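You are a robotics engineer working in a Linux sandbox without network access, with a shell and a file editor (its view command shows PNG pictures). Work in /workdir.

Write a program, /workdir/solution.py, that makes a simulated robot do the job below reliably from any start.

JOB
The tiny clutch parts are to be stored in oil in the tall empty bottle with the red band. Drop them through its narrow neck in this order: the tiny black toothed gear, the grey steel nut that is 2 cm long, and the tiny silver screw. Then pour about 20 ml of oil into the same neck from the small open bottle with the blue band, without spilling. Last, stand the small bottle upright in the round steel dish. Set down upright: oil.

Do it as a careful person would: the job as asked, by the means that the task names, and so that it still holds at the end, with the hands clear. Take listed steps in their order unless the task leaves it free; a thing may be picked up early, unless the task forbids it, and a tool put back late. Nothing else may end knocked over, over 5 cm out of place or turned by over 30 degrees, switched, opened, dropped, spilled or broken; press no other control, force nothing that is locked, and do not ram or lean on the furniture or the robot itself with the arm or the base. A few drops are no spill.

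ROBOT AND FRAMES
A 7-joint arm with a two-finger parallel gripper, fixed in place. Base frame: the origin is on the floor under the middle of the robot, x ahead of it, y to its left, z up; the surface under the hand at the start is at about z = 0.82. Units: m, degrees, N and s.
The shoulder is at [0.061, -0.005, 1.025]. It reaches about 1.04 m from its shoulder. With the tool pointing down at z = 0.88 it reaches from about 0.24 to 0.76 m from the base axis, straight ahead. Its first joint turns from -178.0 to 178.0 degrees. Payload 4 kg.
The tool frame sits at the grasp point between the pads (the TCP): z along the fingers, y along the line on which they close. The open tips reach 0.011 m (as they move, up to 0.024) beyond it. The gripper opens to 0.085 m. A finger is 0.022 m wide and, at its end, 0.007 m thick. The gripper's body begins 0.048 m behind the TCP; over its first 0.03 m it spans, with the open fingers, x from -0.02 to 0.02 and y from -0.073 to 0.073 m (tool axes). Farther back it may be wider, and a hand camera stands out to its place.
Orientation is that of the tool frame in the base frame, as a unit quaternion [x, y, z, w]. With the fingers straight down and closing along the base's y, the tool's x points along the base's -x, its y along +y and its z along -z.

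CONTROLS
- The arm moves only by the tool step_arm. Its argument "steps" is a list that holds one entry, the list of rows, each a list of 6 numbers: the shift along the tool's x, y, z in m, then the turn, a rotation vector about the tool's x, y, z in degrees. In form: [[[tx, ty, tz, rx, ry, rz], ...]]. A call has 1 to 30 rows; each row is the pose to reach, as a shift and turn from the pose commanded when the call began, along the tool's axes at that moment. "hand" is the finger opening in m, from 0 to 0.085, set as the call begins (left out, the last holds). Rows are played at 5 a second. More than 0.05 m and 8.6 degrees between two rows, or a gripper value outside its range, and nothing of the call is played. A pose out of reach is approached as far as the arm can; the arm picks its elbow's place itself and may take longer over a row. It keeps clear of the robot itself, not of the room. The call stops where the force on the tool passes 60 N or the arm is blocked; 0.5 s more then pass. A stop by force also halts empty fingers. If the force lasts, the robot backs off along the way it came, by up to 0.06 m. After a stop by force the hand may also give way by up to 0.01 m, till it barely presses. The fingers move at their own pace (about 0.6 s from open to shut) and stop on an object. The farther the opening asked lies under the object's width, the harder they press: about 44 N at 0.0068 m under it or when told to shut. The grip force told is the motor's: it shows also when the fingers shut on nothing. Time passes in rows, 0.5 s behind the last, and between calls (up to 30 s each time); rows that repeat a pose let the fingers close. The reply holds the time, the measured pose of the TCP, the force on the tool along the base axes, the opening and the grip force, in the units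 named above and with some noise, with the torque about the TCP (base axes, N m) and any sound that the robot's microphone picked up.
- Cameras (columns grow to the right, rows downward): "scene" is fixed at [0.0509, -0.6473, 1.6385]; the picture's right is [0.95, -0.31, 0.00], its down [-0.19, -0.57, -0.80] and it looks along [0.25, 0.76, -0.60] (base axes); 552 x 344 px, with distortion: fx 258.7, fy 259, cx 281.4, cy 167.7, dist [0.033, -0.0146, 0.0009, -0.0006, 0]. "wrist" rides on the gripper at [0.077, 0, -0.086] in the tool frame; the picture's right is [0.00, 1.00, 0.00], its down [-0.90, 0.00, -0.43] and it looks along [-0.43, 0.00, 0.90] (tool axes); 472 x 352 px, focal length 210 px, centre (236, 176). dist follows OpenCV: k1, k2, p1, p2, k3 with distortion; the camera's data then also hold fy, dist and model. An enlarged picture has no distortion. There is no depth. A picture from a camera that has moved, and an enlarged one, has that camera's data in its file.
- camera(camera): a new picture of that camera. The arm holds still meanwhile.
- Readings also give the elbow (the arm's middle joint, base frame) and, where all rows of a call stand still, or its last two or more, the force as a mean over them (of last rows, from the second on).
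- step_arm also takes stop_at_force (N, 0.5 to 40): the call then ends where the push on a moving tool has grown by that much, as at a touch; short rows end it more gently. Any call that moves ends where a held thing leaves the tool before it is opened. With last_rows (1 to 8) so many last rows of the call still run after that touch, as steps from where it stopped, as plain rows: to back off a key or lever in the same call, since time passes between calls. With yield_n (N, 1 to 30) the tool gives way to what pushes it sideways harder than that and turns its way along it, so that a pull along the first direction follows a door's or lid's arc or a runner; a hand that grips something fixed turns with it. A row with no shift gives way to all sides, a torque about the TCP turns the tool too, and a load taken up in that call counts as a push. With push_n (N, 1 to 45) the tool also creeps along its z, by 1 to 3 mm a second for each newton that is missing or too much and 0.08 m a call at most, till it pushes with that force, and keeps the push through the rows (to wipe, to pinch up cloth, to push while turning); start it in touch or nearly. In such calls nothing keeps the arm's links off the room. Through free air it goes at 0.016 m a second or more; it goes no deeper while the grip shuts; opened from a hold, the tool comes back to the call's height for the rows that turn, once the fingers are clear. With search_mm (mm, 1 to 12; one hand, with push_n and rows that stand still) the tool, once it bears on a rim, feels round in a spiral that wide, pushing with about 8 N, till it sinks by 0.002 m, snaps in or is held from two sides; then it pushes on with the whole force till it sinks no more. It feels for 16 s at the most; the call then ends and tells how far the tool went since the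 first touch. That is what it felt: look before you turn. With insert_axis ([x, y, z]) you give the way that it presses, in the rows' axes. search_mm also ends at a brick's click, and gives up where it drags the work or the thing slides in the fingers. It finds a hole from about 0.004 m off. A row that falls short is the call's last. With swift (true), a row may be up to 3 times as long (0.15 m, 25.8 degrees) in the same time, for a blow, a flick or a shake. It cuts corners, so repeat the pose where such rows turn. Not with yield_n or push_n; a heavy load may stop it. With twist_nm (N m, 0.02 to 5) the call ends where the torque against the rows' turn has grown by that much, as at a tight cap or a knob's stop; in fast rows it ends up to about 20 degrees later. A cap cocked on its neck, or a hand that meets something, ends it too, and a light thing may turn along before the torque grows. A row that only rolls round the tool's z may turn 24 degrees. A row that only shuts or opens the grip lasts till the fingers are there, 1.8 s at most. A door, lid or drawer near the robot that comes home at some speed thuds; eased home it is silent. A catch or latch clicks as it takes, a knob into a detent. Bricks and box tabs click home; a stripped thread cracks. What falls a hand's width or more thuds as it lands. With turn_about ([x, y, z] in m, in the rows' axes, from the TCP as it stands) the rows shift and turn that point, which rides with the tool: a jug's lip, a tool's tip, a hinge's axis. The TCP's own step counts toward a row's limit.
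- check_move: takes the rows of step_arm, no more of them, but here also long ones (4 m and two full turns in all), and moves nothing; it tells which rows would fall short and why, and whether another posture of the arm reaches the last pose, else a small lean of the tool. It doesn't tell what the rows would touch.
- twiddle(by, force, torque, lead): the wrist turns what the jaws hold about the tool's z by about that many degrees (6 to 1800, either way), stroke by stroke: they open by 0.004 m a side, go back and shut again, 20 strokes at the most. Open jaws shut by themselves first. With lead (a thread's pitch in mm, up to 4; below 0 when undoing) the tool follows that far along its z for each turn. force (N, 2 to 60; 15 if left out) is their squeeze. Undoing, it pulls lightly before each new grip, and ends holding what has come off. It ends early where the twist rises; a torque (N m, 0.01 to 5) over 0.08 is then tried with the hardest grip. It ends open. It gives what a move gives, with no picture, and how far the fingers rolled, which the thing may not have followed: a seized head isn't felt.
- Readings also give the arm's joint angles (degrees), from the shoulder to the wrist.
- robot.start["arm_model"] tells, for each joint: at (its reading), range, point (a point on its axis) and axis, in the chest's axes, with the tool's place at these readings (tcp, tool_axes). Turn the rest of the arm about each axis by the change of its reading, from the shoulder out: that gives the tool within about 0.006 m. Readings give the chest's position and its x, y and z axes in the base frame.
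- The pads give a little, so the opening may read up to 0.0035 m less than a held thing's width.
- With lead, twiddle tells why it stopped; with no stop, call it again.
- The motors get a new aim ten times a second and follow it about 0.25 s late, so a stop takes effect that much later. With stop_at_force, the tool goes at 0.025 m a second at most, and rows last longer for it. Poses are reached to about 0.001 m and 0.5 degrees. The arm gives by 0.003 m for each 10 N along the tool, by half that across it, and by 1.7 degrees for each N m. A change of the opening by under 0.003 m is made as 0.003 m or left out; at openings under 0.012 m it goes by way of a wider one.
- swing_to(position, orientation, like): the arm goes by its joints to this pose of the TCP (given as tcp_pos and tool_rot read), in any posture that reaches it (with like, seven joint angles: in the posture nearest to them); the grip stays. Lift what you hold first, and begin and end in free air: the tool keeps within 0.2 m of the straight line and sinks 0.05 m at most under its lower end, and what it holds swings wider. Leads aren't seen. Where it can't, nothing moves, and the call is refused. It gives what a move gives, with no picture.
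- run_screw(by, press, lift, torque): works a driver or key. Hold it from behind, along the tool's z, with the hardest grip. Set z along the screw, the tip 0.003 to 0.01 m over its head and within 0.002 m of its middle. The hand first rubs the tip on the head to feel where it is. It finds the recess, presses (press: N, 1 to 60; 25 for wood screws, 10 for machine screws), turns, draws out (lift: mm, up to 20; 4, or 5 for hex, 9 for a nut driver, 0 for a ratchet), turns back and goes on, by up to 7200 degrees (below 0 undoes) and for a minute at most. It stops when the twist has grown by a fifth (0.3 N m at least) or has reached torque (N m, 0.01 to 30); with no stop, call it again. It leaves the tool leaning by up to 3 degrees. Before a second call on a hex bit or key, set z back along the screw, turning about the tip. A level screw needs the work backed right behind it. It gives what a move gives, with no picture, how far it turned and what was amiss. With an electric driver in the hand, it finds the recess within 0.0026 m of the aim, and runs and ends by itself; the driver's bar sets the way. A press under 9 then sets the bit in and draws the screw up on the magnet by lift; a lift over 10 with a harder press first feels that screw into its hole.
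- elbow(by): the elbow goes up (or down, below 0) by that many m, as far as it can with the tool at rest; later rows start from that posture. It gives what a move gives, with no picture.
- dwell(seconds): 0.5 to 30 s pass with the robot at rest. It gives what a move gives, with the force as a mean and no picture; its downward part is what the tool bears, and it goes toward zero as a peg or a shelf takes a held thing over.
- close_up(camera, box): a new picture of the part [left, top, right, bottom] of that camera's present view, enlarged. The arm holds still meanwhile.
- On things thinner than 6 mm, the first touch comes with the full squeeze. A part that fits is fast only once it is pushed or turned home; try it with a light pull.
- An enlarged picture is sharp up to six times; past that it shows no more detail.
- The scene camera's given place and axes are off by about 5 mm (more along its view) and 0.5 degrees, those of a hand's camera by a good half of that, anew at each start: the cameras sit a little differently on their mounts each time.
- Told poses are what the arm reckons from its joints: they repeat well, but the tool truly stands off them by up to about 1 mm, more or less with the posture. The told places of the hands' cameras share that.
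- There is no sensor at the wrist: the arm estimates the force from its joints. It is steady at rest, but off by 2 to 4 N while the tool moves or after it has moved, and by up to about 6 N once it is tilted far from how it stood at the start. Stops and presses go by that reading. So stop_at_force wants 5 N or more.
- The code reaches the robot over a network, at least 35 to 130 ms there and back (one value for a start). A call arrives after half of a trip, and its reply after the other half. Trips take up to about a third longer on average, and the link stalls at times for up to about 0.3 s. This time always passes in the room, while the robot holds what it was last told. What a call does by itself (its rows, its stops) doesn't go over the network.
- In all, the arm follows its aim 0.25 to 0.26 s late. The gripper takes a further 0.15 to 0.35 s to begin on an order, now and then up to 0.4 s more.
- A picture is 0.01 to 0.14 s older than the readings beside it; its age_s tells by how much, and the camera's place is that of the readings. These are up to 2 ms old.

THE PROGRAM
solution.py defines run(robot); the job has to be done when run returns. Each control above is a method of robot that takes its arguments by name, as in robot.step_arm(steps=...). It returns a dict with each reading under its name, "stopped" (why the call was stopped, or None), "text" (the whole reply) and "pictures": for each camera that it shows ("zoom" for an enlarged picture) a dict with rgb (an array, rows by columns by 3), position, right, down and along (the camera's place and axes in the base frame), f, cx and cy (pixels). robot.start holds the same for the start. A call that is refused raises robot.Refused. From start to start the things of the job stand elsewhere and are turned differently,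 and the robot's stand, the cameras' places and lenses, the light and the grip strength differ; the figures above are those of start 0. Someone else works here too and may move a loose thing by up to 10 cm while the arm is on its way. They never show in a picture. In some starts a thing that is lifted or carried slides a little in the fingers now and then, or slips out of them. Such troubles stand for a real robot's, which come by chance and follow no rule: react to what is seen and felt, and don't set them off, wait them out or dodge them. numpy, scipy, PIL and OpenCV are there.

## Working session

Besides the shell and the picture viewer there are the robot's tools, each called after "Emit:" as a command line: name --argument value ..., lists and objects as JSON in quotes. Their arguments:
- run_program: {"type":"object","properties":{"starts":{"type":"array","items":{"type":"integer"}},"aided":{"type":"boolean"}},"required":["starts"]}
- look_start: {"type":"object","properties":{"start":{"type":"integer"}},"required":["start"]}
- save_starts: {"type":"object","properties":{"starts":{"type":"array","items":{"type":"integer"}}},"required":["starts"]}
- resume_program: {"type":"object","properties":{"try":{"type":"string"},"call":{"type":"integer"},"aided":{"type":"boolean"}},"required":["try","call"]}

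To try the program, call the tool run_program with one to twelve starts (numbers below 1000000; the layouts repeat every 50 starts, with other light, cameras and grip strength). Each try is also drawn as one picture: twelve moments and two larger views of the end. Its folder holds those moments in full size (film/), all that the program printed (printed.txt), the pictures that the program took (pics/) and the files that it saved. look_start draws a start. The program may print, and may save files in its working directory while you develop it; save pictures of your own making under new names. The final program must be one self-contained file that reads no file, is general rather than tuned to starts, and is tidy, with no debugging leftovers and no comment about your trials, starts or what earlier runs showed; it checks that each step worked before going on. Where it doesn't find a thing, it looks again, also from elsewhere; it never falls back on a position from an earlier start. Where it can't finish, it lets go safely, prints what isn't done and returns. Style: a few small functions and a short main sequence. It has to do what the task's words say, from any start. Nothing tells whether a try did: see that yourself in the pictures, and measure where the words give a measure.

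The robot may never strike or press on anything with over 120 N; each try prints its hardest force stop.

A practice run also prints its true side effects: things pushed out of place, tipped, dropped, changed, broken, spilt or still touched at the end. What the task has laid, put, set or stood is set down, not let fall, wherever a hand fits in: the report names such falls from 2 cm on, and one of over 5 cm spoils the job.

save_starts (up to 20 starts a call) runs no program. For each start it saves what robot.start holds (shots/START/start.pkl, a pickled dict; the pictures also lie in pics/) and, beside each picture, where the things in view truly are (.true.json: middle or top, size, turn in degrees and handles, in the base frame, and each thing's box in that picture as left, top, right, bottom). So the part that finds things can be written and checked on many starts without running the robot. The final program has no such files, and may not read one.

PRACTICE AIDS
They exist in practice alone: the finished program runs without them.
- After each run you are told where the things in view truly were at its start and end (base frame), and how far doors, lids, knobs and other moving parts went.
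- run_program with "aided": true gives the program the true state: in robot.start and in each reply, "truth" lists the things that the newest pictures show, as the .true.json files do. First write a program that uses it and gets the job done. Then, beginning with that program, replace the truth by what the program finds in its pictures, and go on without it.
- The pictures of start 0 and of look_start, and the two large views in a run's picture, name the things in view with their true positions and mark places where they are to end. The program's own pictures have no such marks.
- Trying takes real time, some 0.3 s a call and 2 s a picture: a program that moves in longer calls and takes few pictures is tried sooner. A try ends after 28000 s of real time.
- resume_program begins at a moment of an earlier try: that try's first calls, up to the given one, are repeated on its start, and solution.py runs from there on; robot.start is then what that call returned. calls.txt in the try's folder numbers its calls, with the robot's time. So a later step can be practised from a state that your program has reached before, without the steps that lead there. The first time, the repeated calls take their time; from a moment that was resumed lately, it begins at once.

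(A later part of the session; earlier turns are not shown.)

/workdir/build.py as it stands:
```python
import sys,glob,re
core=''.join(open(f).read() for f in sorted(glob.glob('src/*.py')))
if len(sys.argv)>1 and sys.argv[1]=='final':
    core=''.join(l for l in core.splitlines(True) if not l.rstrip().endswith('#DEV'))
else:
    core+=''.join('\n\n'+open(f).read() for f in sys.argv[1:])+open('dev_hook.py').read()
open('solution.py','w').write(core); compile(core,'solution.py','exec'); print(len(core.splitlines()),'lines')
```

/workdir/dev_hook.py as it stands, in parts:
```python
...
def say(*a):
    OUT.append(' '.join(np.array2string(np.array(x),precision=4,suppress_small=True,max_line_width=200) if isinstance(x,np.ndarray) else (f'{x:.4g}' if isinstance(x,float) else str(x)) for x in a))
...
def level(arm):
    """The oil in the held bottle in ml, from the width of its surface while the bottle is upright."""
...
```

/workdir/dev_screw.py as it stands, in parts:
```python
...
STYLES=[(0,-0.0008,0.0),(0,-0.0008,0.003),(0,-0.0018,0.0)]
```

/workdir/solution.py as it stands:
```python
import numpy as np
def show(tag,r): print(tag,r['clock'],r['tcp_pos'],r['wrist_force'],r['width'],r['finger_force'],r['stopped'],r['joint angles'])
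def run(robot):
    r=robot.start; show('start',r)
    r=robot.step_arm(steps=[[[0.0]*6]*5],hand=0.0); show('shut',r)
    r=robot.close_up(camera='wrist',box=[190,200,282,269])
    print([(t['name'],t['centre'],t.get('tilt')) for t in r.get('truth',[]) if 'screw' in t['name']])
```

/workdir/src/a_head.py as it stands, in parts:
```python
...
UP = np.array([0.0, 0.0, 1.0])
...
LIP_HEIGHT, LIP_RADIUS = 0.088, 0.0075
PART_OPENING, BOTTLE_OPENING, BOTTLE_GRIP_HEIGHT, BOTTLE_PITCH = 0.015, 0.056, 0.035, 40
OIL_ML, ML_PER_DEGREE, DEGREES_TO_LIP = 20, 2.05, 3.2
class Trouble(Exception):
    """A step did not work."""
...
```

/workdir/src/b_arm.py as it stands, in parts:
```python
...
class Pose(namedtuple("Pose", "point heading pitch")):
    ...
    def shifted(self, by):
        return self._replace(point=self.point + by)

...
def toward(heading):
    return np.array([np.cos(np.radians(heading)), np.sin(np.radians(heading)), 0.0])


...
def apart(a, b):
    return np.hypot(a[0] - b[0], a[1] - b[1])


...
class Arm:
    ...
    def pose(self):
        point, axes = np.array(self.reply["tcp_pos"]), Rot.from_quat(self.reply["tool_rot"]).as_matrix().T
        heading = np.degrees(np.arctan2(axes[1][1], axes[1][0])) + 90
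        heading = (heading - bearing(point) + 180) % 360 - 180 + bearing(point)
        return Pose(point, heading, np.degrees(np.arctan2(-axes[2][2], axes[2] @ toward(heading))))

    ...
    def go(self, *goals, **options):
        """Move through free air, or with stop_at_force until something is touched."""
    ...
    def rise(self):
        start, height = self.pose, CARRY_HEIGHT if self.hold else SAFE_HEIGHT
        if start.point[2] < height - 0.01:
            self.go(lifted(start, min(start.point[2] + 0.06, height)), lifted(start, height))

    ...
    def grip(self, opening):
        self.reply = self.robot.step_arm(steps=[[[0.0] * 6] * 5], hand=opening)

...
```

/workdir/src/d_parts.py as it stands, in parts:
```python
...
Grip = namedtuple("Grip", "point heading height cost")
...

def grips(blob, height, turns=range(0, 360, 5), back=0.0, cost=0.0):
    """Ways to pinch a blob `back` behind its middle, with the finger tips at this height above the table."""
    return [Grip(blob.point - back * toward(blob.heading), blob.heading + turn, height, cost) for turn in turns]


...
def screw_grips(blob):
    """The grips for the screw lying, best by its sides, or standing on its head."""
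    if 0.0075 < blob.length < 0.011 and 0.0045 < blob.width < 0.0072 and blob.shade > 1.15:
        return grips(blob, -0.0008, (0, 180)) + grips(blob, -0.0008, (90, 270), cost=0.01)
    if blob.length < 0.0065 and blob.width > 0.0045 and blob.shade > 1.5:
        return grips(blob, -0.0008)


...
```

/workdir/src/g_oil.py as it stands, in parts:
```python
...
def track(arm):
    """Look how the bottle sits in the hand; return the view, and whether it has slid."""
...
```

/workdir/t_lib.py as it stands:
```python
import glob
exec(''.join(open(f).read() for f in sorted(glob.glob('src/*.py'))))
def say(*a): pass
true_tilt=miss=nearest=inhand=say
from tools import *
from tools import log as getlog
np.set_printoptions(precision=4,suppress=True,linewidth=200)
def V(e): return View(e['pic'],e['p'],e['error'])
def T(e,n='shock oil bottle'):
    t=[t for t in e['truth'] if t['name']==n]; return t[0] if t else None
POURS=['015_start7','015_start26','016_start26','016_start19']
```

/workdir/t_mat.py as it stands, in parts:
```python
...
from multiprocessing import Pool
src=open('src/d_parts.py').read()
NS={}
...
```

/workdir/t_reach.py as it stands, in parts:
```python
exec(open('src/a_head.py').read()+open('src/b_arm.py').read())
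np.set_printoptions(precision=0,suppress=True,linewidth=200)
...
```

```bash
cd /workdir; cat dev_screw.py; cat t_sum.py; python t_check.py 034 2>&1 | sed 's/np.float64//g' | cut -c1-200
```

```text
def dev_main(robot):
    arm=Arm(robot); arm.swing(viewpoint(arm, MIDDLE, 0.48)); calibrate(arm); find_vessel(arm,TALL)
    rng=np.random.default_rng(int(robot.start['pictures']['wrist']['rgb'].sum()))
    arm.travel(viewpoint(arm,np.array([0.58,0.11,TABLE]))); arm.look(np.array([0.58,0.11,TABLE]),2)
    home=np.r_[TR['clutch screw']['centre'][:2],TABLE]; near=home
    for it in range(30):
        style=STYLES[it%len(STYLES)]
        arm.travel(viewpoint(arm,near)); v=arm.look(near,4)
        near=np.r_[TR['clutch screw']['centre'][:2],TABLE]
        bs=[b for b in blobs(v,0.0002,SCREW.lengths) if apart(b.point,near)<0.005]
        if not bs:
            v=arm.look(near,2); near=np.r_[TR['clutch screw']['centre'][:2],TABLE]; say('NOBLOB',near); continue
        b=bs[0]; hd=(b.heading+style[0]-bearing(b.point)+90)%180-90+bearing(b.point)
        pose=bringing(np.array([0,0,TIP]),b.point+style[1]*UP,hd,90)
        try:
            arm.grip(PART_OPENING); arm.travel(pose.shifted(0.03*UP)); arm.go(pose,step=0.003,stop_at_force=7)
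            z0=1000*(arm.pose.point-pose.point)[2]; f0=arm.reply['wrist_force'][2]
            arm.grip(style[2]); w,f,z=arm.reply['width'],arm.reply['finger_force'],1000*(arm.pose.point-pose.point)[2]
            if not arm.holding or w<0.0038: say('RES',style,'MISS',z0,f0,w,f,z); arm.grip(PART_OPENING); continue
            try:
                arm.go(pose.shifted(0.035*UP),step=0.01); w1=arm.reply['width']
                arm.go(pose.shifted(0.035*UP)._replace(heading=hd+30).shifted(np.array([-0.02,0.03,0.0])),pose.shifted(0.12*UP),pose.shifted(0.035*UP))
                arm.wait(3)
                arm.look(arm.pose.point-TIP*UP,4); t=TR['clutch screw']
                off=1000*arm.pose.turn.inv().apply(np.array(t['centre'])-arm.pose.point)
                say('RES',style,'OK' if off[2]<30 else 'LOST','st' if b.length<0.0068 else '',z0,f0,w,f,z,w1,arm.reply['width'],arm.reply['finger_force'],off.round(1))
                P=bringing(np.array([0,0,TIP]),home+np.r_[rng.uniform(-0.015,0.005),rng.uniform(-0.01,0.01),0.001],bearing(home)+rng.uniform(-70,70),90)
                arm.go(P.shifted(0.03*UP)); arm.go(P,step=0.005,stop_at_force=6); arm.grip(PART_OPENING); near=np.r_[P.point[:2],TABLE]
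            except Trouble as t: say('RES',style,'SLIP',z0,f0,w,f,z,t); arm.grip(PART_OPENING)
        except Trouble as t: say('RES',style,'TROUBLE',t)
STYLES=[(0,-0.0008,0.0),(0,-0.0008,0.003),(0,-0.0018,0.0)]
import sys,re,glob
from t_lib import *
for r in sorted(sum((glob.glob(f'runs/{a}*') for a in sys.argv[1:]),[])):
    txt=open(r+'/log.txt').read(); L=getlog(r); last={}
    for e in L:
        for t in e['truth']:
            if t['centre']: last[t['name']]=t
    ins=[]
    if 'fuel bottle' in last:
        F=last['fuel bottle']['centre']
        ins=[f"{1000*apart(last[n]['centre'],F):.0f}/{1000*(last[n]['centre'][2]-TABLE):.0f}" for n in ('pinion gear','clutch nut','clutch screw') if n in last]
    lv=[(float(a),float(b)) for a,b in re.findall(r'LEVEL (\S+) \S+ outer (\S+)',txt)]
    print(r[5:],'parts',ins,'levels',lv,'ml',round(lv[0][1]-lv[-1][1],1) if lv else None,'onset',re.findall(r'onset (\S+)',txt),'thuds',txt.count('thud'),'slides',len(re.findall(r'track.*True',txt)),'cal',re.findall(r'calibration.*\] (\S+ \d)',txt),txt.splitlines()[-1])
    for l in txt.splitlines():
        if re.search('trouble|TROUBLE|MOVED|Error|STOP(?!.*(set_down|stand_in_dish))',l): print('     ',l[:150])
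034_start30 before [((29.5), 0.031), ((44.8), 0.044), ((45.0), 0.045), ((45.0), 0.048)] after [((24.3), 0.05), ((23.5), 0.05)] ML 20.5
034_start31 before [((50.0), 0.022), ((46.8), 0.041), ((46.8), 0.041), ((46.3), 0.042)] after [((25.0), 0.048), ((25.3), 0.047)] ML 21.7
034_start32 before [((49.8), 0.031), ((49.8), 0.05), ((49.5), 0.049), ((49.3), 0.048)] after [((29.5), 0.047), ((30.0), 0.047)] ML 20.0
034_start33 before [((26.5), 0.034), ((42.5), 0.041), ((42.0), 0.045), ((42.3), 0.044)] after [((21.0), 0.051), ((23.0), 0.052)] ML 19.1
034_start34 before [((32.0), 0.029), ((41.5), 0.038), ((41.8), 0.039), ((41.8), 0.038)] after [((21.0), 0.052), ((19.8), 0.052)] ML 20.5
034_start35 before [((51.5), 0.021), ((50.0), 0.041), ((50.5), 0.043), ((50.3), 0.043)] after [((31.8), 0.046), ((32.0), 0.046)] ML 18.5
034_start36 before None after None ML None
034_start37 before [((48.5), 0.024), ((46.3), 0.048), ((46.3), 0.042), ((46.3), 0.041)] after [((23.8), 0.047), ((24.0), 0.051)] ML 22.2
034_start38 before [((48.8), 0.034), ((48.8), 0.049), ((49.0), 0.047), ((49.0), 0.048)] after [((29.0), 0.051), ((29.3), 0.051)] ML 19.8
034_start39 before [((32.0), 0.035), ((40.8), 0.04), ((41.0), 0.041), ((40.8), 0.04)] after [((22.0), 0.052), ((21.3), 0.052)] ML 18.7
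034_start40 before None after None ML None
034_start41 before [((43.3), 0.02), ((43.5), 0.039), ((43.3), 0.04), ((43.0), 0.04)] after [((20.5), 0.039), ((22.3), 0.047)] ML 20.9
mean 20.193524999999994 sd 1.1602421053922318
```

```bash
cd /workdir && python - <<'E'
s=open('dev_screw.py').read()
s=s.replace("range(30)","range(42)").replace("hd=(b.heading+style[0]-","sg=rng.choice([-1,1]); hd=(b.heading+sg*style[0]-")
s=s.replace("b=bs[0]; ","b=bs[0]\n        if it: say('AFTER',STYLES[(it-1)%len(STYLES)],round((b.heading-hd+90)%180-90),round(1000*apart(b.point,pose.point)))\n        ")
s=s.replace("STYLES=[(0,-0.0008,0.0),(0,-0.0008,0.003),(0,-0.0018,0.0)]","STYLES=[(0,-0.0008,0.0),(0,-0.002,0.0),(20,-0.0012,0.0),(35,-0.0012,0.0),(50,-0.0012,0.0),(65,-0.0012,0.0),(90,-0.003,0.0)]")
open('dev_screw2.py','w').write(s)
E
python build.py dev_screw2.py
```

```text
1031 lines
```

Emit:
run_program --starts '[36,37,31,39]' --aided true

```text
start 36: the program ran to its end; ended at 215 s after 175 calls; force stops 0; side effects: none; picture: runs/040_start36/film.png
truly, at the start (base frame, m): fuel bottle middle [0.339, 0.148, 0.904], turned -48.0 degrees; shock oil bottle middle [0.384, 0.007, 0.864], turned 139.0 degrees; steel parts dish middle [0.549, -0.17, 0.832], turned 140.0 degrees
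truly, at the end (base frame, m): pinion gear middle [0.654, 0.089, 0.824], turned -90.0 degrees; fuel bottle middle [0.339, 0.148, 0.904], turned -48.0 degrees; shock oil bottle middle [0.384, 0.007, 0.864], turned 139.0 degrees; steel parts dish middle [0.549, -0.17, 0.832], turned 140.0 degrees; wheel nut middle [0.608, 0.218, 0.85], turned -57.0 degrees; front foam wheel middle [0.616, 0.223, 0.85], turned -57.0 degrees; exhaust coupler middle [0.655, 0.165, 0.833], turned -90.0 degrees; exhaust coupler middle [0.667, 0.15, 0.833], turned -90.0 degrees; front belt pulley middle [0.671, 0.187, 0.842], turned to 1.4 degrees (shut 0.0, open 360.0); exhaust coupler middle [0.681, 0.133, 0.833], turned -90.0 degrees; clutch shoe middle [0.669, 0.073, 0.822], turned -54.0 degrees; clutch shoe middle [0.667, 0.046, 0.822], turned -51.0 degrees; front left suspension arm middle [0.652, 0.239, 0.841], turned to -0.0 degrees (shut 0.0, open 4.0); battery box lid middle [0.717, 0.161, 0.86], turned -57.0 degrees; flywheel middle [0.695, 0.097, 0.826], turned -54.0 degrees; clutch bell middle [0.722, 0.058, 0.833], turned -90.0 degrees
truly, parts that move: front left suspension arm turns from 0 (shut) to 4 (open) degrees: -0 at the start, -0 to -0 on the way, -0 at the end; front belt pulley turns from 0 (shut) to 360 (open) degrees: 1.4 at the start, 1.4 to 1.4 on the way, 1.4 at the end; tank lid turns from 0 (shut) to 85 (open) degrees: -0 at the start, -0 to -0 on the way, -0 at the end

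start 37: the program ran to its end; ended at 1224 s after 547 calls; force stops 1, the hardest at 60 N; side effects: none; picture: runs/040_start37/film.png
truly, at the start (base frame, m): fuel bottle middle [0.483, 0.035, 0.904], turned -15.0 degrees; shock oil bottle middle [0.504, 0.424, 0.864], turned -12.0 degrees; steel parts dish middle [0.617, -0.39, 0.832], turned 37.0 degrees
truly, at the end (base frame, m): pinion gear middle [0.704, 0.089, 0.824], turned -90.0 degrees; fuel bottle middle [0.477, 0.032, 0.904], turned -16.0 degrees; clutch nut middle [0.719, 0.105, 0.83], turned -80.0 degrees; clutch screw middle [0.617, 0.115, 0.822], turned 157.0 degrees; steel parts dish middle [0.617, -0.39, 0.832], turned 37.0 degrees; exhaust coupler middle [0.705, 0.165, 0.833], turned -90.0 degrees; exhaust coupler middle [0.717, 0.15, 0.833], turned -90.0 degrees; clutch shoe middle [0.719, 0.073, 0.822], turned -54.0 degrees; exhaust coupler middle [0.731, 0.133, 0.833], turned -90.0 degrees; front foam wheel middle [0.666, 0.223, 0.85], turned -57.0 degrees; clutch shoe middle [0.717, 0.046, 0.822], turned -51.0 degrees; front belt pulley middle [0.721, 0.187, 0.842], turned to 1.4 degrees (shut 0.0, open 360.0); flywheel middle [0.745, 0.097, 0.826], turned -54.0 degrees; cup washer middle [0.733, 0.051, 0.821], turned -90.0 degrees; thrust ring middle [0.742, 0.034, 0.821], turned -90.0 degrees; battery box lid middle [0.767, 0.161, 0.86], turned -57.0 degrees
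truly, parts that move: front belt pulley turns from 0 (shut) to 360 (open) degrees: 1.4 at the start, 1.4 to 1.4 on the way, 1.4 at the end; front left suspension arm turns from 0 (shut) to 4 (open) degrees: -0 at the start, -0 to -0 on the way, -0 at the end; rear belt pulley turns from 0 (shut) to 360 (open) degrees: 1.9 at the start, 1.9 to 1.9 on the way, 1.9 at the end; tank lid turns from 0 (shut) to 85 (open) degrees: -0 at the start, -0 to -0 on the way, -0 at the end

start 31: the program ran to its end; ended at 1353 s after 601 calls; force stops 0; side effects: none; picture: runs/040_start31/film.png
truly, at the start (base frame, m): fuel bottle middle [0.38, -0.154, 0.904], turned -176.0 degrees; shock oil bottle middle [0.494, 0.203, 0.864], turned -169.0 degrees; steel parts dish middle [0.553, -0.333, 0.832], turned 58.0 degrees
truly, at the end (base frame, m): pinion gear middle [0.654, 0.089, 0.824], turned -90.0 degrees; fuel bottle middle [0.38, -0.154, 0.904], turned -176.0 degrees; clutch nut middle [0.669, 0.105, 0.83], turned -80.0 degrees; clutch screw middle [0.566, 0.127, 0.824], turned 122.0 degrees; shock oil bottle middle [0.494, 0.203, 0.864], turned -169.0 degrees; steel parts dish middle [0.553, -0.333, 0.832], turned 58.0 degrees; exhaust coupler middle [0.655, 0.165, 0.833], turned -90.0 degrees; wheel nut middle [0.608, 0.218, 0.85], turned -57.0 degrees; exhaust coupler middle [0.667, 0.15, 0.833], turned -90.0 degrees; front foam wheel middle [0.616, 0.223, 0.85], turned -57.0 degrees; exhaust coupler middle [0.681, 0.133, 0.833], turned -90.0 degrees; clutch shoe middle [0.669, 0.073, 0.822], turned -54.0 degrees; front left steering knuckle middle [0.624, 0.228, 0.85], turned to -0.0 degrees (shut -18.0, open 18.0); front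 belt pulley middle [0.671, 0.187, 0.842], turned to 1.4 degrees (shut 0.0, open 360.0); flywheel middle [0.695, 0.097, 0.826], turned -54.0 degrees; front left suspension arm middle [0.652, 0.239, 0.841], turned to -0.0 degrees (shut 0.0, open 4.0)
truly, parts that move: rear belt pulley turns from 0 (shut) to 360 (open) degrees: 1.9 at the start, 1.9 to 1.9 on the way, 1.9 at the end; front left suspension arm turns from 0 (shut) to 4 (open) degrees: -0 at the start, -0 to -0 on the way, -0 at the end; tank lid turns from 0 (shut) to 85 (open) degrees: -0 at the start, -0 to -0 on the way, -0 at the end; front right suspension arm turns from 0 (shut) to 4 (open) degrees: -0 at the start, -0 to -0 on the way, -0 at the end; front left steering knuckle turns from -18 (shut) to 18 (open) degrees: -0 at the start, -0 to -0 on the way, -0 at the end; front belt pulley turns from 0 (shut) to 360 (open) degrees: 1.4 at the start, 1.4 to 1.4 on the way, 1.4 at the end

start 39: the program ran to its end; ended at 1222 s after 554 calls; force stops 1, the hardest at 60 N; side effects: none; picture: runs/040_start39/film.png
truly, at the start (base frame, m): fuel bottle middle [0.336, -0.194, 0.904], turned 178.0 degrees; shock oil bottle middle [0.429, -0.099, 0.864], turned -174.0 degrees; steel parts dish middle [0.574, -0.405, 0.832], turned -70.0 degrees
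truly, at the end (base frame, m): pinion gear middle [0.654, 0.039, 0.824], turned -90.0 degrees; fuel bottle middle [0.336, -0.194, 0.904], turned 178.0 degrees; clutch nut middle [0.669, 0.054, 0.83], turned -80.0 degrees; clutch screw middle [0.565, 0.066, 0.822], turned 121.0 degrees; shock oil bottle middle [0.429, -0.099, 0.864], turned -174.0 degrees; steel parts dish middle [0.574, -0.405, 0.832], turned -70.0 degrees; exhaust coupler middle [0.655, 0.115, 0.833], turned -90.0 degrees; exhaust coupler middle [0.667, 0.1, 0.833], turned -90.0 degrees; wheel nut middle [0.608, 0.168, 0.85], turned -57.0 degrees; clutch shoe middle [0.669, 0.022, 0.822], turned -54.0 degrees; exhaust coupler middle [0.681, 0.083, 0.833], turned -90.0 degrees; front foam wheel middle [0.616, 0.173, 0.85], turned -57.0 degrees; front left axle middle [0.616, 0.172, 0.85], turned to -1.0 degrees (shut 0.0, open 360.0); clutch shoe middle [0.667, -0.004, 0.822], turned -51.0 degrees; flywheel middle [0.695, 0.046, 0.826], turned -54.0 degrees; cup washer middle [0.683, 0.001, 0.821], turned -90.0 degrees
truly, parts that move: front left suspension arm turns from 0 (shut) to 4 (open) degrees: -0 at the start, -0 to -0 on the way, -0 at the end; tank lid turns from 0 (shut) to 85 (open) degrees: -0 at the start, -0 to -0 on the way, -0 at the end; front left steering knuckle turns from -18 (shut) to 18 (open) degrees: -0 at the start, -0 to -0 on the way, -0 at the end; rear belt pulley turns from 0 (shut) to 360 (open) degrees: 1.9 at the start, 1.9 to 1.9 on the way, 1.9 at the end; front left axle turns from 0 (shut) to 360 (open) degrees: -1 at the start, -1 to -1 on the way, -1 at the end
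```

```bash
cd /workdir && cat > t_screw.py <<'E'
import sys,glob,re,collections
R=collections.defaultdict(list)
for r in sorted(sum((glob.glob(f'runs/{a}*') for a in sys.argv[1:]),[])):
    L=[l for l in open(r+'/log.txt') if l.startswith(('RES','AFTER','NOBLOB','Trace','end'))]
    print(r,len(L),L[-1].strip(),sum(l.startswith('NOBLOB') for l in L))
    for i,l in enumerate(L):
        m=re.match(r'RES (\(.*?\)) (\w+) (.*)',l)
        if m:
            a=L[i+1].split(') ')[1].strip() if i+1<len(L) and L[i+1].startswith('AFTER') else ''
            R[m[1]].append((r[-2:],m[2],m[3],a))
for k,v in R.items():
    print(k,dict(collections.Counter(x[1] for x in v)))
    for x in v:
        if x[1]!='OK': print('    ',x[0],x[1],x[2][:60],'after',x[3])
    print('   ok widths',[x[2].split()[3 if x[2].startswith('st') else 2] for x in v if x[1]=='OK'])
E
python t_screw.py 040
```

```text
runs/040_start31 84 end 601 1353 0
runs/040_start36 45 end 175 214.7 39
runs/040_start37 84 end 547 1224 1
runs/040_start39 85 end 554 1222 1
(0, -0.0008, 0.0) {'OK': 16, 'SLIP': 1, 'MISS': 2}
     37 SLIP 1.5 2.8 0.0047 29.6 1.5 what the fingers held slipped out after 84 25
     37 MISS 1.3 2.2 0.0055 2.8 1.3 after -7 0
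     39 MISS 0.9 2.5 0 26.3 4.9 after -5 1
   ok widths ['0.0044', '0.0048', '0.0048', '0.0048', '0.0048', '0.0056', '0.0049', '0.0055', '0.0053', '0.0047', '0.0055', '0.0049', '0.0049', '0.0052', '0.0049', '0.0049']
(0, -0.002, 0.0) {'OK': 16, 'SLIP': 2, 'MISS': 1}
     37 SLIP 2.6 3.4 0.0047 30 2.4 what the fingers held slipped out after 15 1
     37 MISS 2.7 4.9 0 26.7 2.3 after 
     37 SLIP 2.7 4.5 0.0055 30.2 2.7 what the fingers held slipped out after -77 8
   ok widths ['0.0048', '0.0056', '0.0048', '0.0048', '0.0048', '0.0056', '0.0043', '0.0055', '0.0047', '0.0047', '0.0049', '0.0049', '0.0056', '0.0049', '0.0049', '0.0049']
(20, -0.0012, 0.0) {'OK': 14, 'MISS': 2, 'SLIP': 2}
     36 MISS 2.5 4.5 0 16 2.1 after 
     37 SLIP 2 5.1 0.0047 30.1 1.9 what the fingers held slipped out after -72 28
     37 SLIP 1.9 5.7 0.0045 29.3 1.9 what the fingers held slipped out after -65 9
     39 MISS 1.5 3.7 0.0049 4.1 1.4 after -6 3
   ok widths ['0.0048', '0.0048', '0.0056', '0.0048', '0.0048', '0.0048', '0.0055', '0.0047', '0.0047', '0.0056', '0.0049', '0.0049', '0.0052', '0.0049']
(35, -0.0012, 0.0) {'OK': 16, 'SLIP': 3}
     37 SLIP 2 4.4 0.0055 30.3 1.9 what the fingers held slipped out after -57 2
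     37 SLIP 1.8 4.5 0.0053 29.7 1.6 what the fingers held slipped out after -51 23
     39 SLIP 1.4 5.1 0.0056 5.4 1.3 what the fingers held slipped out after 61 7
   ok widths ['0.0048', '0.0052', '0.0056', '0.0048', '0.0048', '0.0048', '0.0053', '0.0055', '0.0047', '0.0055', '0.0043', '0.0056', '0.0049', '0.0049', '0.0049', '0.0049']
(50, -0.0012, 0.0) {'OK': 13, 'MISS': 3, 'SLIP': 2}
     31 MISS 1.6 4.3 0 31.6 1.2 after 12 19
     37 MISS 1.9 3.7 0 27.1 3 after 64 27
     39 SLIP 1.3 2.8 0.0043 29.5 1.1 what the fingers held slipped out after -36 12
     39 MISS 1.4 4.1 0.0036 28.4 5.6 after -78 2
     39 SLIP 1.2 4.2 0.0049 30.2 1.1 what the fingers held slipped out after 66 42
   ok widths ['0.0052', '0.0048', '0.0056', '0.0048', '0.0048', '0.0053', '0.0055', '0.0047', '0.0055', '0.0047', '0.0049', '0.0049', '0.0049']
(65, -0.0012, 0.0) {'OK': 16, 'SLIP': 2, 'MISS': 1}
     39 SLIP 1.5 3.8 0.0049 30.1 1.7 what the fingers held slipped out after -73 15
     39 MISS 1.5 3.1 0 26.6 1.1 after 
     39 SLIP 1.5 4.6 0.0092 32.7 1.4 what the fingers held slipped out after 66 14
   ok widths ['0.0092', '0.0048', '0.0056', '0.0048', '0.0056', '0.0056', '0.0047', '0.0047', '0.0092', '0.0055', '0.0047', '0.0092', '0.0092', '0.0095', '0.0092', '0.0092']
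(90, -0.003, 0.0) {'OK': 15, 'MISS': 2, 'SLIP': 1}
     31 MISS 3.3 6.3 0.0048 4.7 3.2 after -72 0
     37 SLIP 3.7 7 0.0055 30.2 3.6 what the fingers held slipped out after -28 19
     39 MISS 3 7.2 0 22.6 7.4 after 
   ok widths ['0.0092', '0.0056', '0.0056', '0.0048', '0.0048', '0.0055', '0.0047', '0.0092', '0.0047', '0.0055', '0.0088', '0.0085', '0.0092', '0.0092', '0.0085']
```

```bash
cd /workdir && grep -h "STOP" runs/040_*/log.txt | grep -v "left the tool" | cut -c1-170 | sed 's/STOP [0-9]*//' | awk '{k=$1" "$2" "$3" "$4" "$5" "$6" "$7" "$8; c[k]++; l[k]=$0} END{for(k in c) print c[k], l[k]}' | head; for r in 31 37 39; do echo == $r; grep "^RES" runs/040_start$r/log.txt | awk '{printf "%s%s%s ", $2, substr($5,1,1), ($6=="st"?"s":"")} END{print ""}'; done; grep -B3 -A6 "MISS" runs/040_start36/log.txt | cut -c1-150; cat > solution.py <<'E'
import numpy as np
def show(tag,r): print(tag,r['clock'],r['tcp_pos'],r['wrist_force'],r['width'],r['finger_force'],r['stopped'])
def run(robot):
    r=robot.start; show('start',r)
    for d in (0.001,0.002,0.003,0.01,0.03,0.04):
        r=robot.step_arm(steps=[[[0,0,-d,0,0,0]]*3]); show(d,r)
    r=robot.close_up(camera='wrist',box=[190,200,282,269])
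    print([(t['name'],t['centre'],t.get('tilt')) for t in r.get('truth',[]) if 'screw' in t['name']])
E
```

```text
2    grip<dev_main<<module><_run_code<_run_module_as_main stopped in row 1: the force on the tool passed its limit at 60 N (the  [0.5676, 0.065, 0.8484]
1    play<dev_main<<module><_run_code stopped in row 7: the force on the tool changed by as much as was aske [0.5838, 0.1208, 0.846]
3    play<dev_main<<module><_run_code stopped in row 8: the force on the tool changed by as much as was aske [0.5703, 0.0616, 0.8469]
5    play<dev_main<<module><_run_code stopped in row 11: the force on the tool changed by as much as was ask [0.5674, 0.0728, 0.8441]
1    play<dev_main<<module><_run_code stopped in row 12: the force on the tool changed by as much as was ask [0.5721, 0.0692, 0.8443]
== 31
(0,O (0,O (20,O (35,O (50,O (65,O (90,O (0,O (0,O (20,O (35,O (50,M (65,Os (90,Os (0,Os (0,Os (20,Os (35,Os (50,Os (65,Os (90,M (0,Os (0,Os (20,Os (35,Os (50,Os (65,Os (90,Os (0,Os (0,Os (20,Os (35,Os (50,Os (65,Os (90,Os (0,Os (0,Os (20,Os (35,Os (50,Os (65,Os (90,Os 
== 37
(0,O (0,O (20,O (35,O (50,O (65,Os (90,Os (0,Os (0,S (20,Os (35,S (50,Os (65,Os (90,Os (0,S (0,M (35,S (50,O (65,O (90,O (0,M (0,S (20,S (35,Os (50,Os (65,Os (90,Os (0,Os (0,Os (20,Os (35,Os (50,Os (65,Os (90,Os (90,S (0,O (0,O (20,S (35,O (50,M (65,O (90,O 
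== 39
(0,O (0,O (20,O (35,O (50,O (65,O (90,O (0,O (0,O (20,O (35,O (35,S (50,S (65,O (90,O (0,Os (0,Os (20,Os (35,Os (50,M (65,S (90,O (0,M (0,O (20,O (35,O (50,S (65,M (0,O (0,O (20,O (35,O (50,O (65,O (65,S (90,O (0,O (0,O (20,M (35,O (50,O (65,O (90,M 
AFTER (0, -0.0008, 0.0) 76 3
RES (0, -0.002, 0.0) OK  3.4 4.1 0.0043 16.3 3.6 0.0043 0.0043 16.4 [-5.4  0.6  8. ]
AFTER (0, -0.002, 0.0) 1 10
RES (20, -0.0012, 0.0) MISS 2.5 4.5 0 16 2.1
NOBLOB [0.571 0.12  0.82 ]
NOBLOB [0.571 0.12  0.82 ]
NOBLOB [0.571 0.12  0.82 ]
NOBLOB [0.571 0.12  0.82 ]
NOBLOB [0.571 0.12  0.82 ]
NOBLOB [0.571 0.12  0.82 ]
```

Emit:
resume_program --try "034_start35" --call 186 --aided true

```text
start 35: the program ran to its end; ended at 317 s after 7 calls; force stops 0; side effects: none; picture: runs/041_start35/film.png
truly, at the start (base frame, m): fuel bottle middle [0.537, 0.168, 0.904], turned 129.0 degrees; shock oil bottle middle [0.358, 0.393, 0.864], turned 16.0 degrees; steel parts dish middle [0.598, -0.287, 0.832], turned 78.0 degrees; front foam wheel middle [0.666, 0.273, 0.85], turned -57.0 degrees
truly, at the end (base frame, m): fuel bottle middle [0.537, 0.168, 0.904], turned 129.0 degrees; clutch screw middle [0.63, 0.166, 0.822], turned -88.0 degrees; steel parts dish middle [0.598, -0.287, 0.832], turned 78.0 degrees; exhaust coupler middle [0.705, 0.215, 0.833], turned -90.0 degrees; exhaust coupler middle [0.718, 0.2, 0.833], turned -90.0 degrees; exhaust coupler middle [0.731, 0.183, 0.833], turned -90.0 degrees; front foam wheel middle [0.666, 0.273, 0.85], turned -57.0 degrees; front belt pulley middle [0.721, 0.237, 0.842], turned to 1.4 degrees (shut 0.0, open 360.0); front left steering knuckle middle [0.674, 0.278, 0.85], turned to -0.0 degrees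 (shut -18.0, open 18.0); clutch shoe middle [0.719, 0.122, 0.822], turned -54.0 degrees; clutch shoe middle [0.717, 0.096, 0.822], turned -51.0 degrees; front left tie rod middle [0.72, 0.268, 0.849], turned to 0.0 degrees (shut -20.0, open 20.0); flywheel middle [0.745, 0.146, 0.826], turned -54.0 degrees; battery box lid middle [0.768, 0.21, 0.86], turned -57.0 degrees; cup washer middle [0.733, 0.101, 0.821], turned -90.0 degrees; front left suspension arm middle [0.702, 0.289, 0.841], turned to -0.0 degrees (shut 0.0, open 4.0)
truly, parts that move: front belt pulley turns from 0 (shut) to 360 (open) degrees: 1.4 at the start, 1.4 to 1.4 on the way, 1.4 at the end; front left steering knuckle turns from -18 (shut) to 18 (open) degrees: -0 at the start, -0 to -0 on the way, -0 at the end; front left tie rod turns from -20 (shut) to 20 (open) degrees: 0 at the start, 0 to 0 on the way, 0 at the end; front left suspension arm turns from 0 (shut) to 4 (open) degrees: -0 at the start, -0 to -0 on the way, -0 at the end
start 310.3 [0.6353, 0.1676, 0.8467] [-0.8, -0.2, 5.6] 0.0053 4.7 None
0.001 311.4 [0.6352, 0.1675, 0.847] [-0.5, 0.4, 4.5] 0.0048 4.6 None
0.002 312.6 [0.6352, 0.1675, 0.8478] [-1.1, 0.1, 2.9] 0.0036 3.1 None
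0.003 313.6 [0.6349, 0.167, 0.8498] [-1.4, -0.5, 0.9] 0.0 25.9 stopped in row 3: the held thing left the tool; the commanded pose is now the measured one
0.01 314.7 [0.6355, 0.1672, 0.8602] [0.0, -1.4, 0.7] 0.0 26.0 None
0.03 315.9 [0.6369, 0.167, 0.8903] [-1.9, -1.5, 0.0] 0.0 26.1 None
0.04 317.0 [0.6391, 0.1677, 0.93] [-2.2, -0.9, 0.6] 0.0 25.6 None
[('clutch screw', [0.63, 0.166, 0.822], 12)]
```

```bash
cd /workdir; cp -r src src_v1; grep -n "blocked" src/*.py; sed -n '/^def pick/,/^def drop/p' src/f_drop.py; sed -n '/^def take_bottle/,/^def oil_in_neck/p' src/g_oil.py; grep -n "DEV" src/*.py | cut -c1-190
```

```text
src/b_arm.py:128:        self.part_place, self.blocked, self.taken_at, self.last_tilt = MIDDLE, [], None, None
src/f_drop.py:18:    blocked = sum((toward(pose.heading) @ toward(other.heading)) ** 6
src/f_drop.py:19:                  for other in arm.blocked if apart(other.point, pose.point) < 0.03)
src/f_drop.py:20:    cost = grip.cost + 0.15 * abs(shift) + 2 * raised + 1e-5 * abs(turn) + 1e-4 * abs(lean) + 0.004 * blocked
src/f_drop.py:55:        arm.blocked.append(pose)
def pick(arm, part, blob):
    """Take the part up; return its place in the tool frame."""
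    check_neighbours(arm, blob.point)
    pose, spot = plan_pinch(arm, part, blob, list(views_of(arm, blob.point)))
    arm.grip(PART_OPENING)
    arm.travel(pose.shifted(0.06 * UP))
    arm.go(pose, step=0.003, stop_at_force=7)
    if arm.pose.point[2] > pose.point[2] + 0.002:
        arm.blocked.append(pose)
        raise Trouble(f"the hand met something above the {part.name}")
    arm.grip(0.0)
    say("  gripped", part.name, arm.reply["width"], arm.reply["finger_force"], 1000 * (arm.pose.point - pose.point), arm.reply["wrist_force"])  #DEV
    if not arm.holding or arm.reply["width"] > 0.012:
        arm.grip(PART_OPENING)
        raise Trouble(f"the {part.name} was not caught")
    arm.taken_at = pose
    arm.go(pose.shifted(0.035 * UP), step=0.01)
    return spot


def drop(arm, spot):
def take_bottle(arm):
    """Take the oil bottle from the side and lift it, unless it is in the hand already."""
    if arm.hold:
        return
    arm.grip(BOTTLE_OPENING)
    check_neighbours(arm, arm.places[OIL])
    place = find_vessel(arm, OIL)
    pose = plan_side(arm, first_hold(), place, (TALL, DISH))
    arm.travel(pose.backed(0.06).at_height(CARRY_HEIGHT))
    arm.swing(pose.backed(0.06).at_height(CARRY_HEIGHT))
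    arm.go(pose.backed(0.06), step=0.03)
    if not sight(arm, OIL, place) or apart(place, arm.places[OIL]) > 0.005:
        raise Trouble("the oil bottle is not where it was")
    arm.taken_at = pose.shifted((arm.places[OIL] - place) / 2)
    arm.go(arm.taken_at, step=0.012)
    arm.grip(0.0)
    say("  gripped bottle", arm.reply["width"], arm.reply["finger_force"])  #DEV
    arm.hold = first_hold()
    if not 0.033 < arm.reply["width"] < 0.041:
        release(arm)
        raise Trouble("the oil bottle was not caught")
    track(arm)
    arm.go(arm.taken_at.shifted(0.03 * UP), step=0.01)
    track(arm)


def oil_in_neck(arm, view):
src/c_view.py:88:    view.scores = np.sort(score[peaks])[::-1]  #DEV
src/e_find.py:42:                say("  sight", vessel.name, closer, view.scores, len(edge), miss(vessel.name, arm.places[vessel]), round(1000 * (centre - top)[2], 1))  #DEV
src/e_find.py:44:    say("  no sight", vessel.name, view.scores)  #DEV
src/e_find.py:82:            say("  blob", part.name, blob.point[:2], *(round(1000 * v, 1) for v in blob[1:3]), np.array(blob[4:7]).round(2), bool(part.grips(blob)), nearest(blob.point))  #D
src/e_find.py:96:    say("calibration", 1000 * error, misfit, len(sightings))  #DEV
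src/f_drop.py:33:            say("  pinch", path[0].heading, path[0].pitch, spots[k][0], float(gaps[k]), room(path[0], PART_OPENING, arm.places))  #DEV
src/f_drop.py:58:    say("  gripped", part.name, arm.reply["width"], arm.reply["finger_force"], 1000 * (arm.pose.point - pose.point), arm.reply["wrist_force"])  #DEV
src/f_drop.py:80:            arm.look(arm.pose.point - TIP * UP, 4)  #DEV
src/f_drop.py:81:            say("  drop", arm.reply["width"], inhand(arm))  #DEV
src/f_drop.py:86:            say("  trouble: on the rim", arm.reply["width"])  #DEV
src/f_drop.py:105:            say("  trouble", trouble)  #DEV
src/g_oil.py:56:    say("  track", len(edge), 1000 * view.tool.inv().apply(centre - top), 1000 * arm.hold.collar, arm.hold.pitch, slid, "tilt", arm.pose.pitch - arm.hold.pitch, true_tilt()) 
src/g_oil.py:72:    say("  side", gap, pose and pose.heading - bearing(foot))  #DEV
src/g_oil.py:116:    say("  gripped bottle", arm.reply["width"], arm.reply["finger_force"])  #DEV
src/g_oil.py:131:    say("    blue", float(blue[85:96].mean() / np.median(blue)))  #DEV
src/g_oil.py:152:            say("  onset", tilt, arm.last_tilt)  #DEV
src/g_oil.py:167:    level(arm)  #DEV
src/g_oil.py:179:    level(arm)  #DEV
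src/g_oil.py:190:    say("  set", 1000 * (arm.pose.point - pose.point), arm.reply["stopped"])  #DEV
src/h_main.py:14:            say("TROUBLE", trouble)  #DEV
src/h_main.py:28:        say("STEP", list(steps)[number], arm.reply["clock"])  #DEV
```

```bash
cd /workdir && python - <<'E'
def sub(f,a,b):
    s=open(f).read(); assert s.count(a)==1,(f,a,s.count(a)); open(f,'w').write(s.replace(a,b))
sub('src/b_arm.py','self.part_place, self.blocked,','self.part_place, self.misses,')
sub('src/f_drop.py','''    blocked = sum((toward(pose.heading) @ toward(other.heading)) ** 6
                  for other in arm.blocked if apart(other.point, pose.point) < 0.03)
''','''    missed = sum((toward(pose.heading) @ toward(heading)) ** 6
                 for point, heading in arm.misses if apart(point, grip.point) < 0.012)
''')
sub('src/f_drop.py','0.004 * blocked','0.004 * missed')
sub('src/f_drop.py','''    if arm.pose.point[2] > pose.point[2] + 0.002:
        arm.blocked.append(pose)
        raise Trouble(f"the hand met something above the {part.name}")
    arm.grip(0.0)
''','''    say("  down", 1000 * (arm.pose.point - pose.point)[2], arm.reply["wrist_force"])  #DEV
    if arm.pose.point[2] < pose.point[2] + 0.0035:
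        arm.grip(0.0)
''')
sub('src/f_drop.py','''> 0.012:
        arm.grip(PART_OPENING)
''','''> 0.012:
        arm.misses.append((blob.point, pose.heading))
        arm.grip(PART_OPENING)
''')
sub('src/d_parts.py','''def grips(blob, height, turns=range(0, 360, 5), back=0.0, cost=0.0):
    """Ways to pinch a blob `back` behind its middle, with the finger tips at this height above the table."""
    return [Grip(blob.point - back * toward(blob.heading), blob.heading + turn, height, cost) for turn in turns]
''','''def grips(blob, height, turns=range(0, 360, 5), back=0.0, skew_cost=0.0):
    """Ways to pinch a blob `back` behind its middle, with the finger tips at this height above the table."""
    point = blob.point - back * toward(blob.heading)
    return [Grip(point, blob.heading + turn, height, skew_cost * abs(toward(turn)[1])) for turn in turns]
''')
sub('src/d_parts.py','grips(blob, -0.0008, (0, 180)) + grips(blob, -0.0008, (90, 270), cost=0.01)','grips(blob, -0.0008, range(0, 360, 15), skew_cost=0.012)')
sub('src/d_parts.py','best by its sides,','best square to its sides,')
sub('src/a_head.py','0.015, 0.056, 0.035, 40','0.015, 0.056, 0.027, 40')
sub('src/g_oil.py','''    arm.go(arm.taken_at.shifted(0.03 * UP), step=0.01)
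    track(arm)
''','''    arm.go(arm.taken_at.shifted(0.03 * UP), step=0.01)
    track(arm)
    arm.rise()
    track(arm)
''')
s=open('src/g_oil.py').read().replace('    level(arm)  #DEV\n',''); open('src/g_oil.py','w').write(s)
E
python build.py
```

```text
997 lines
```

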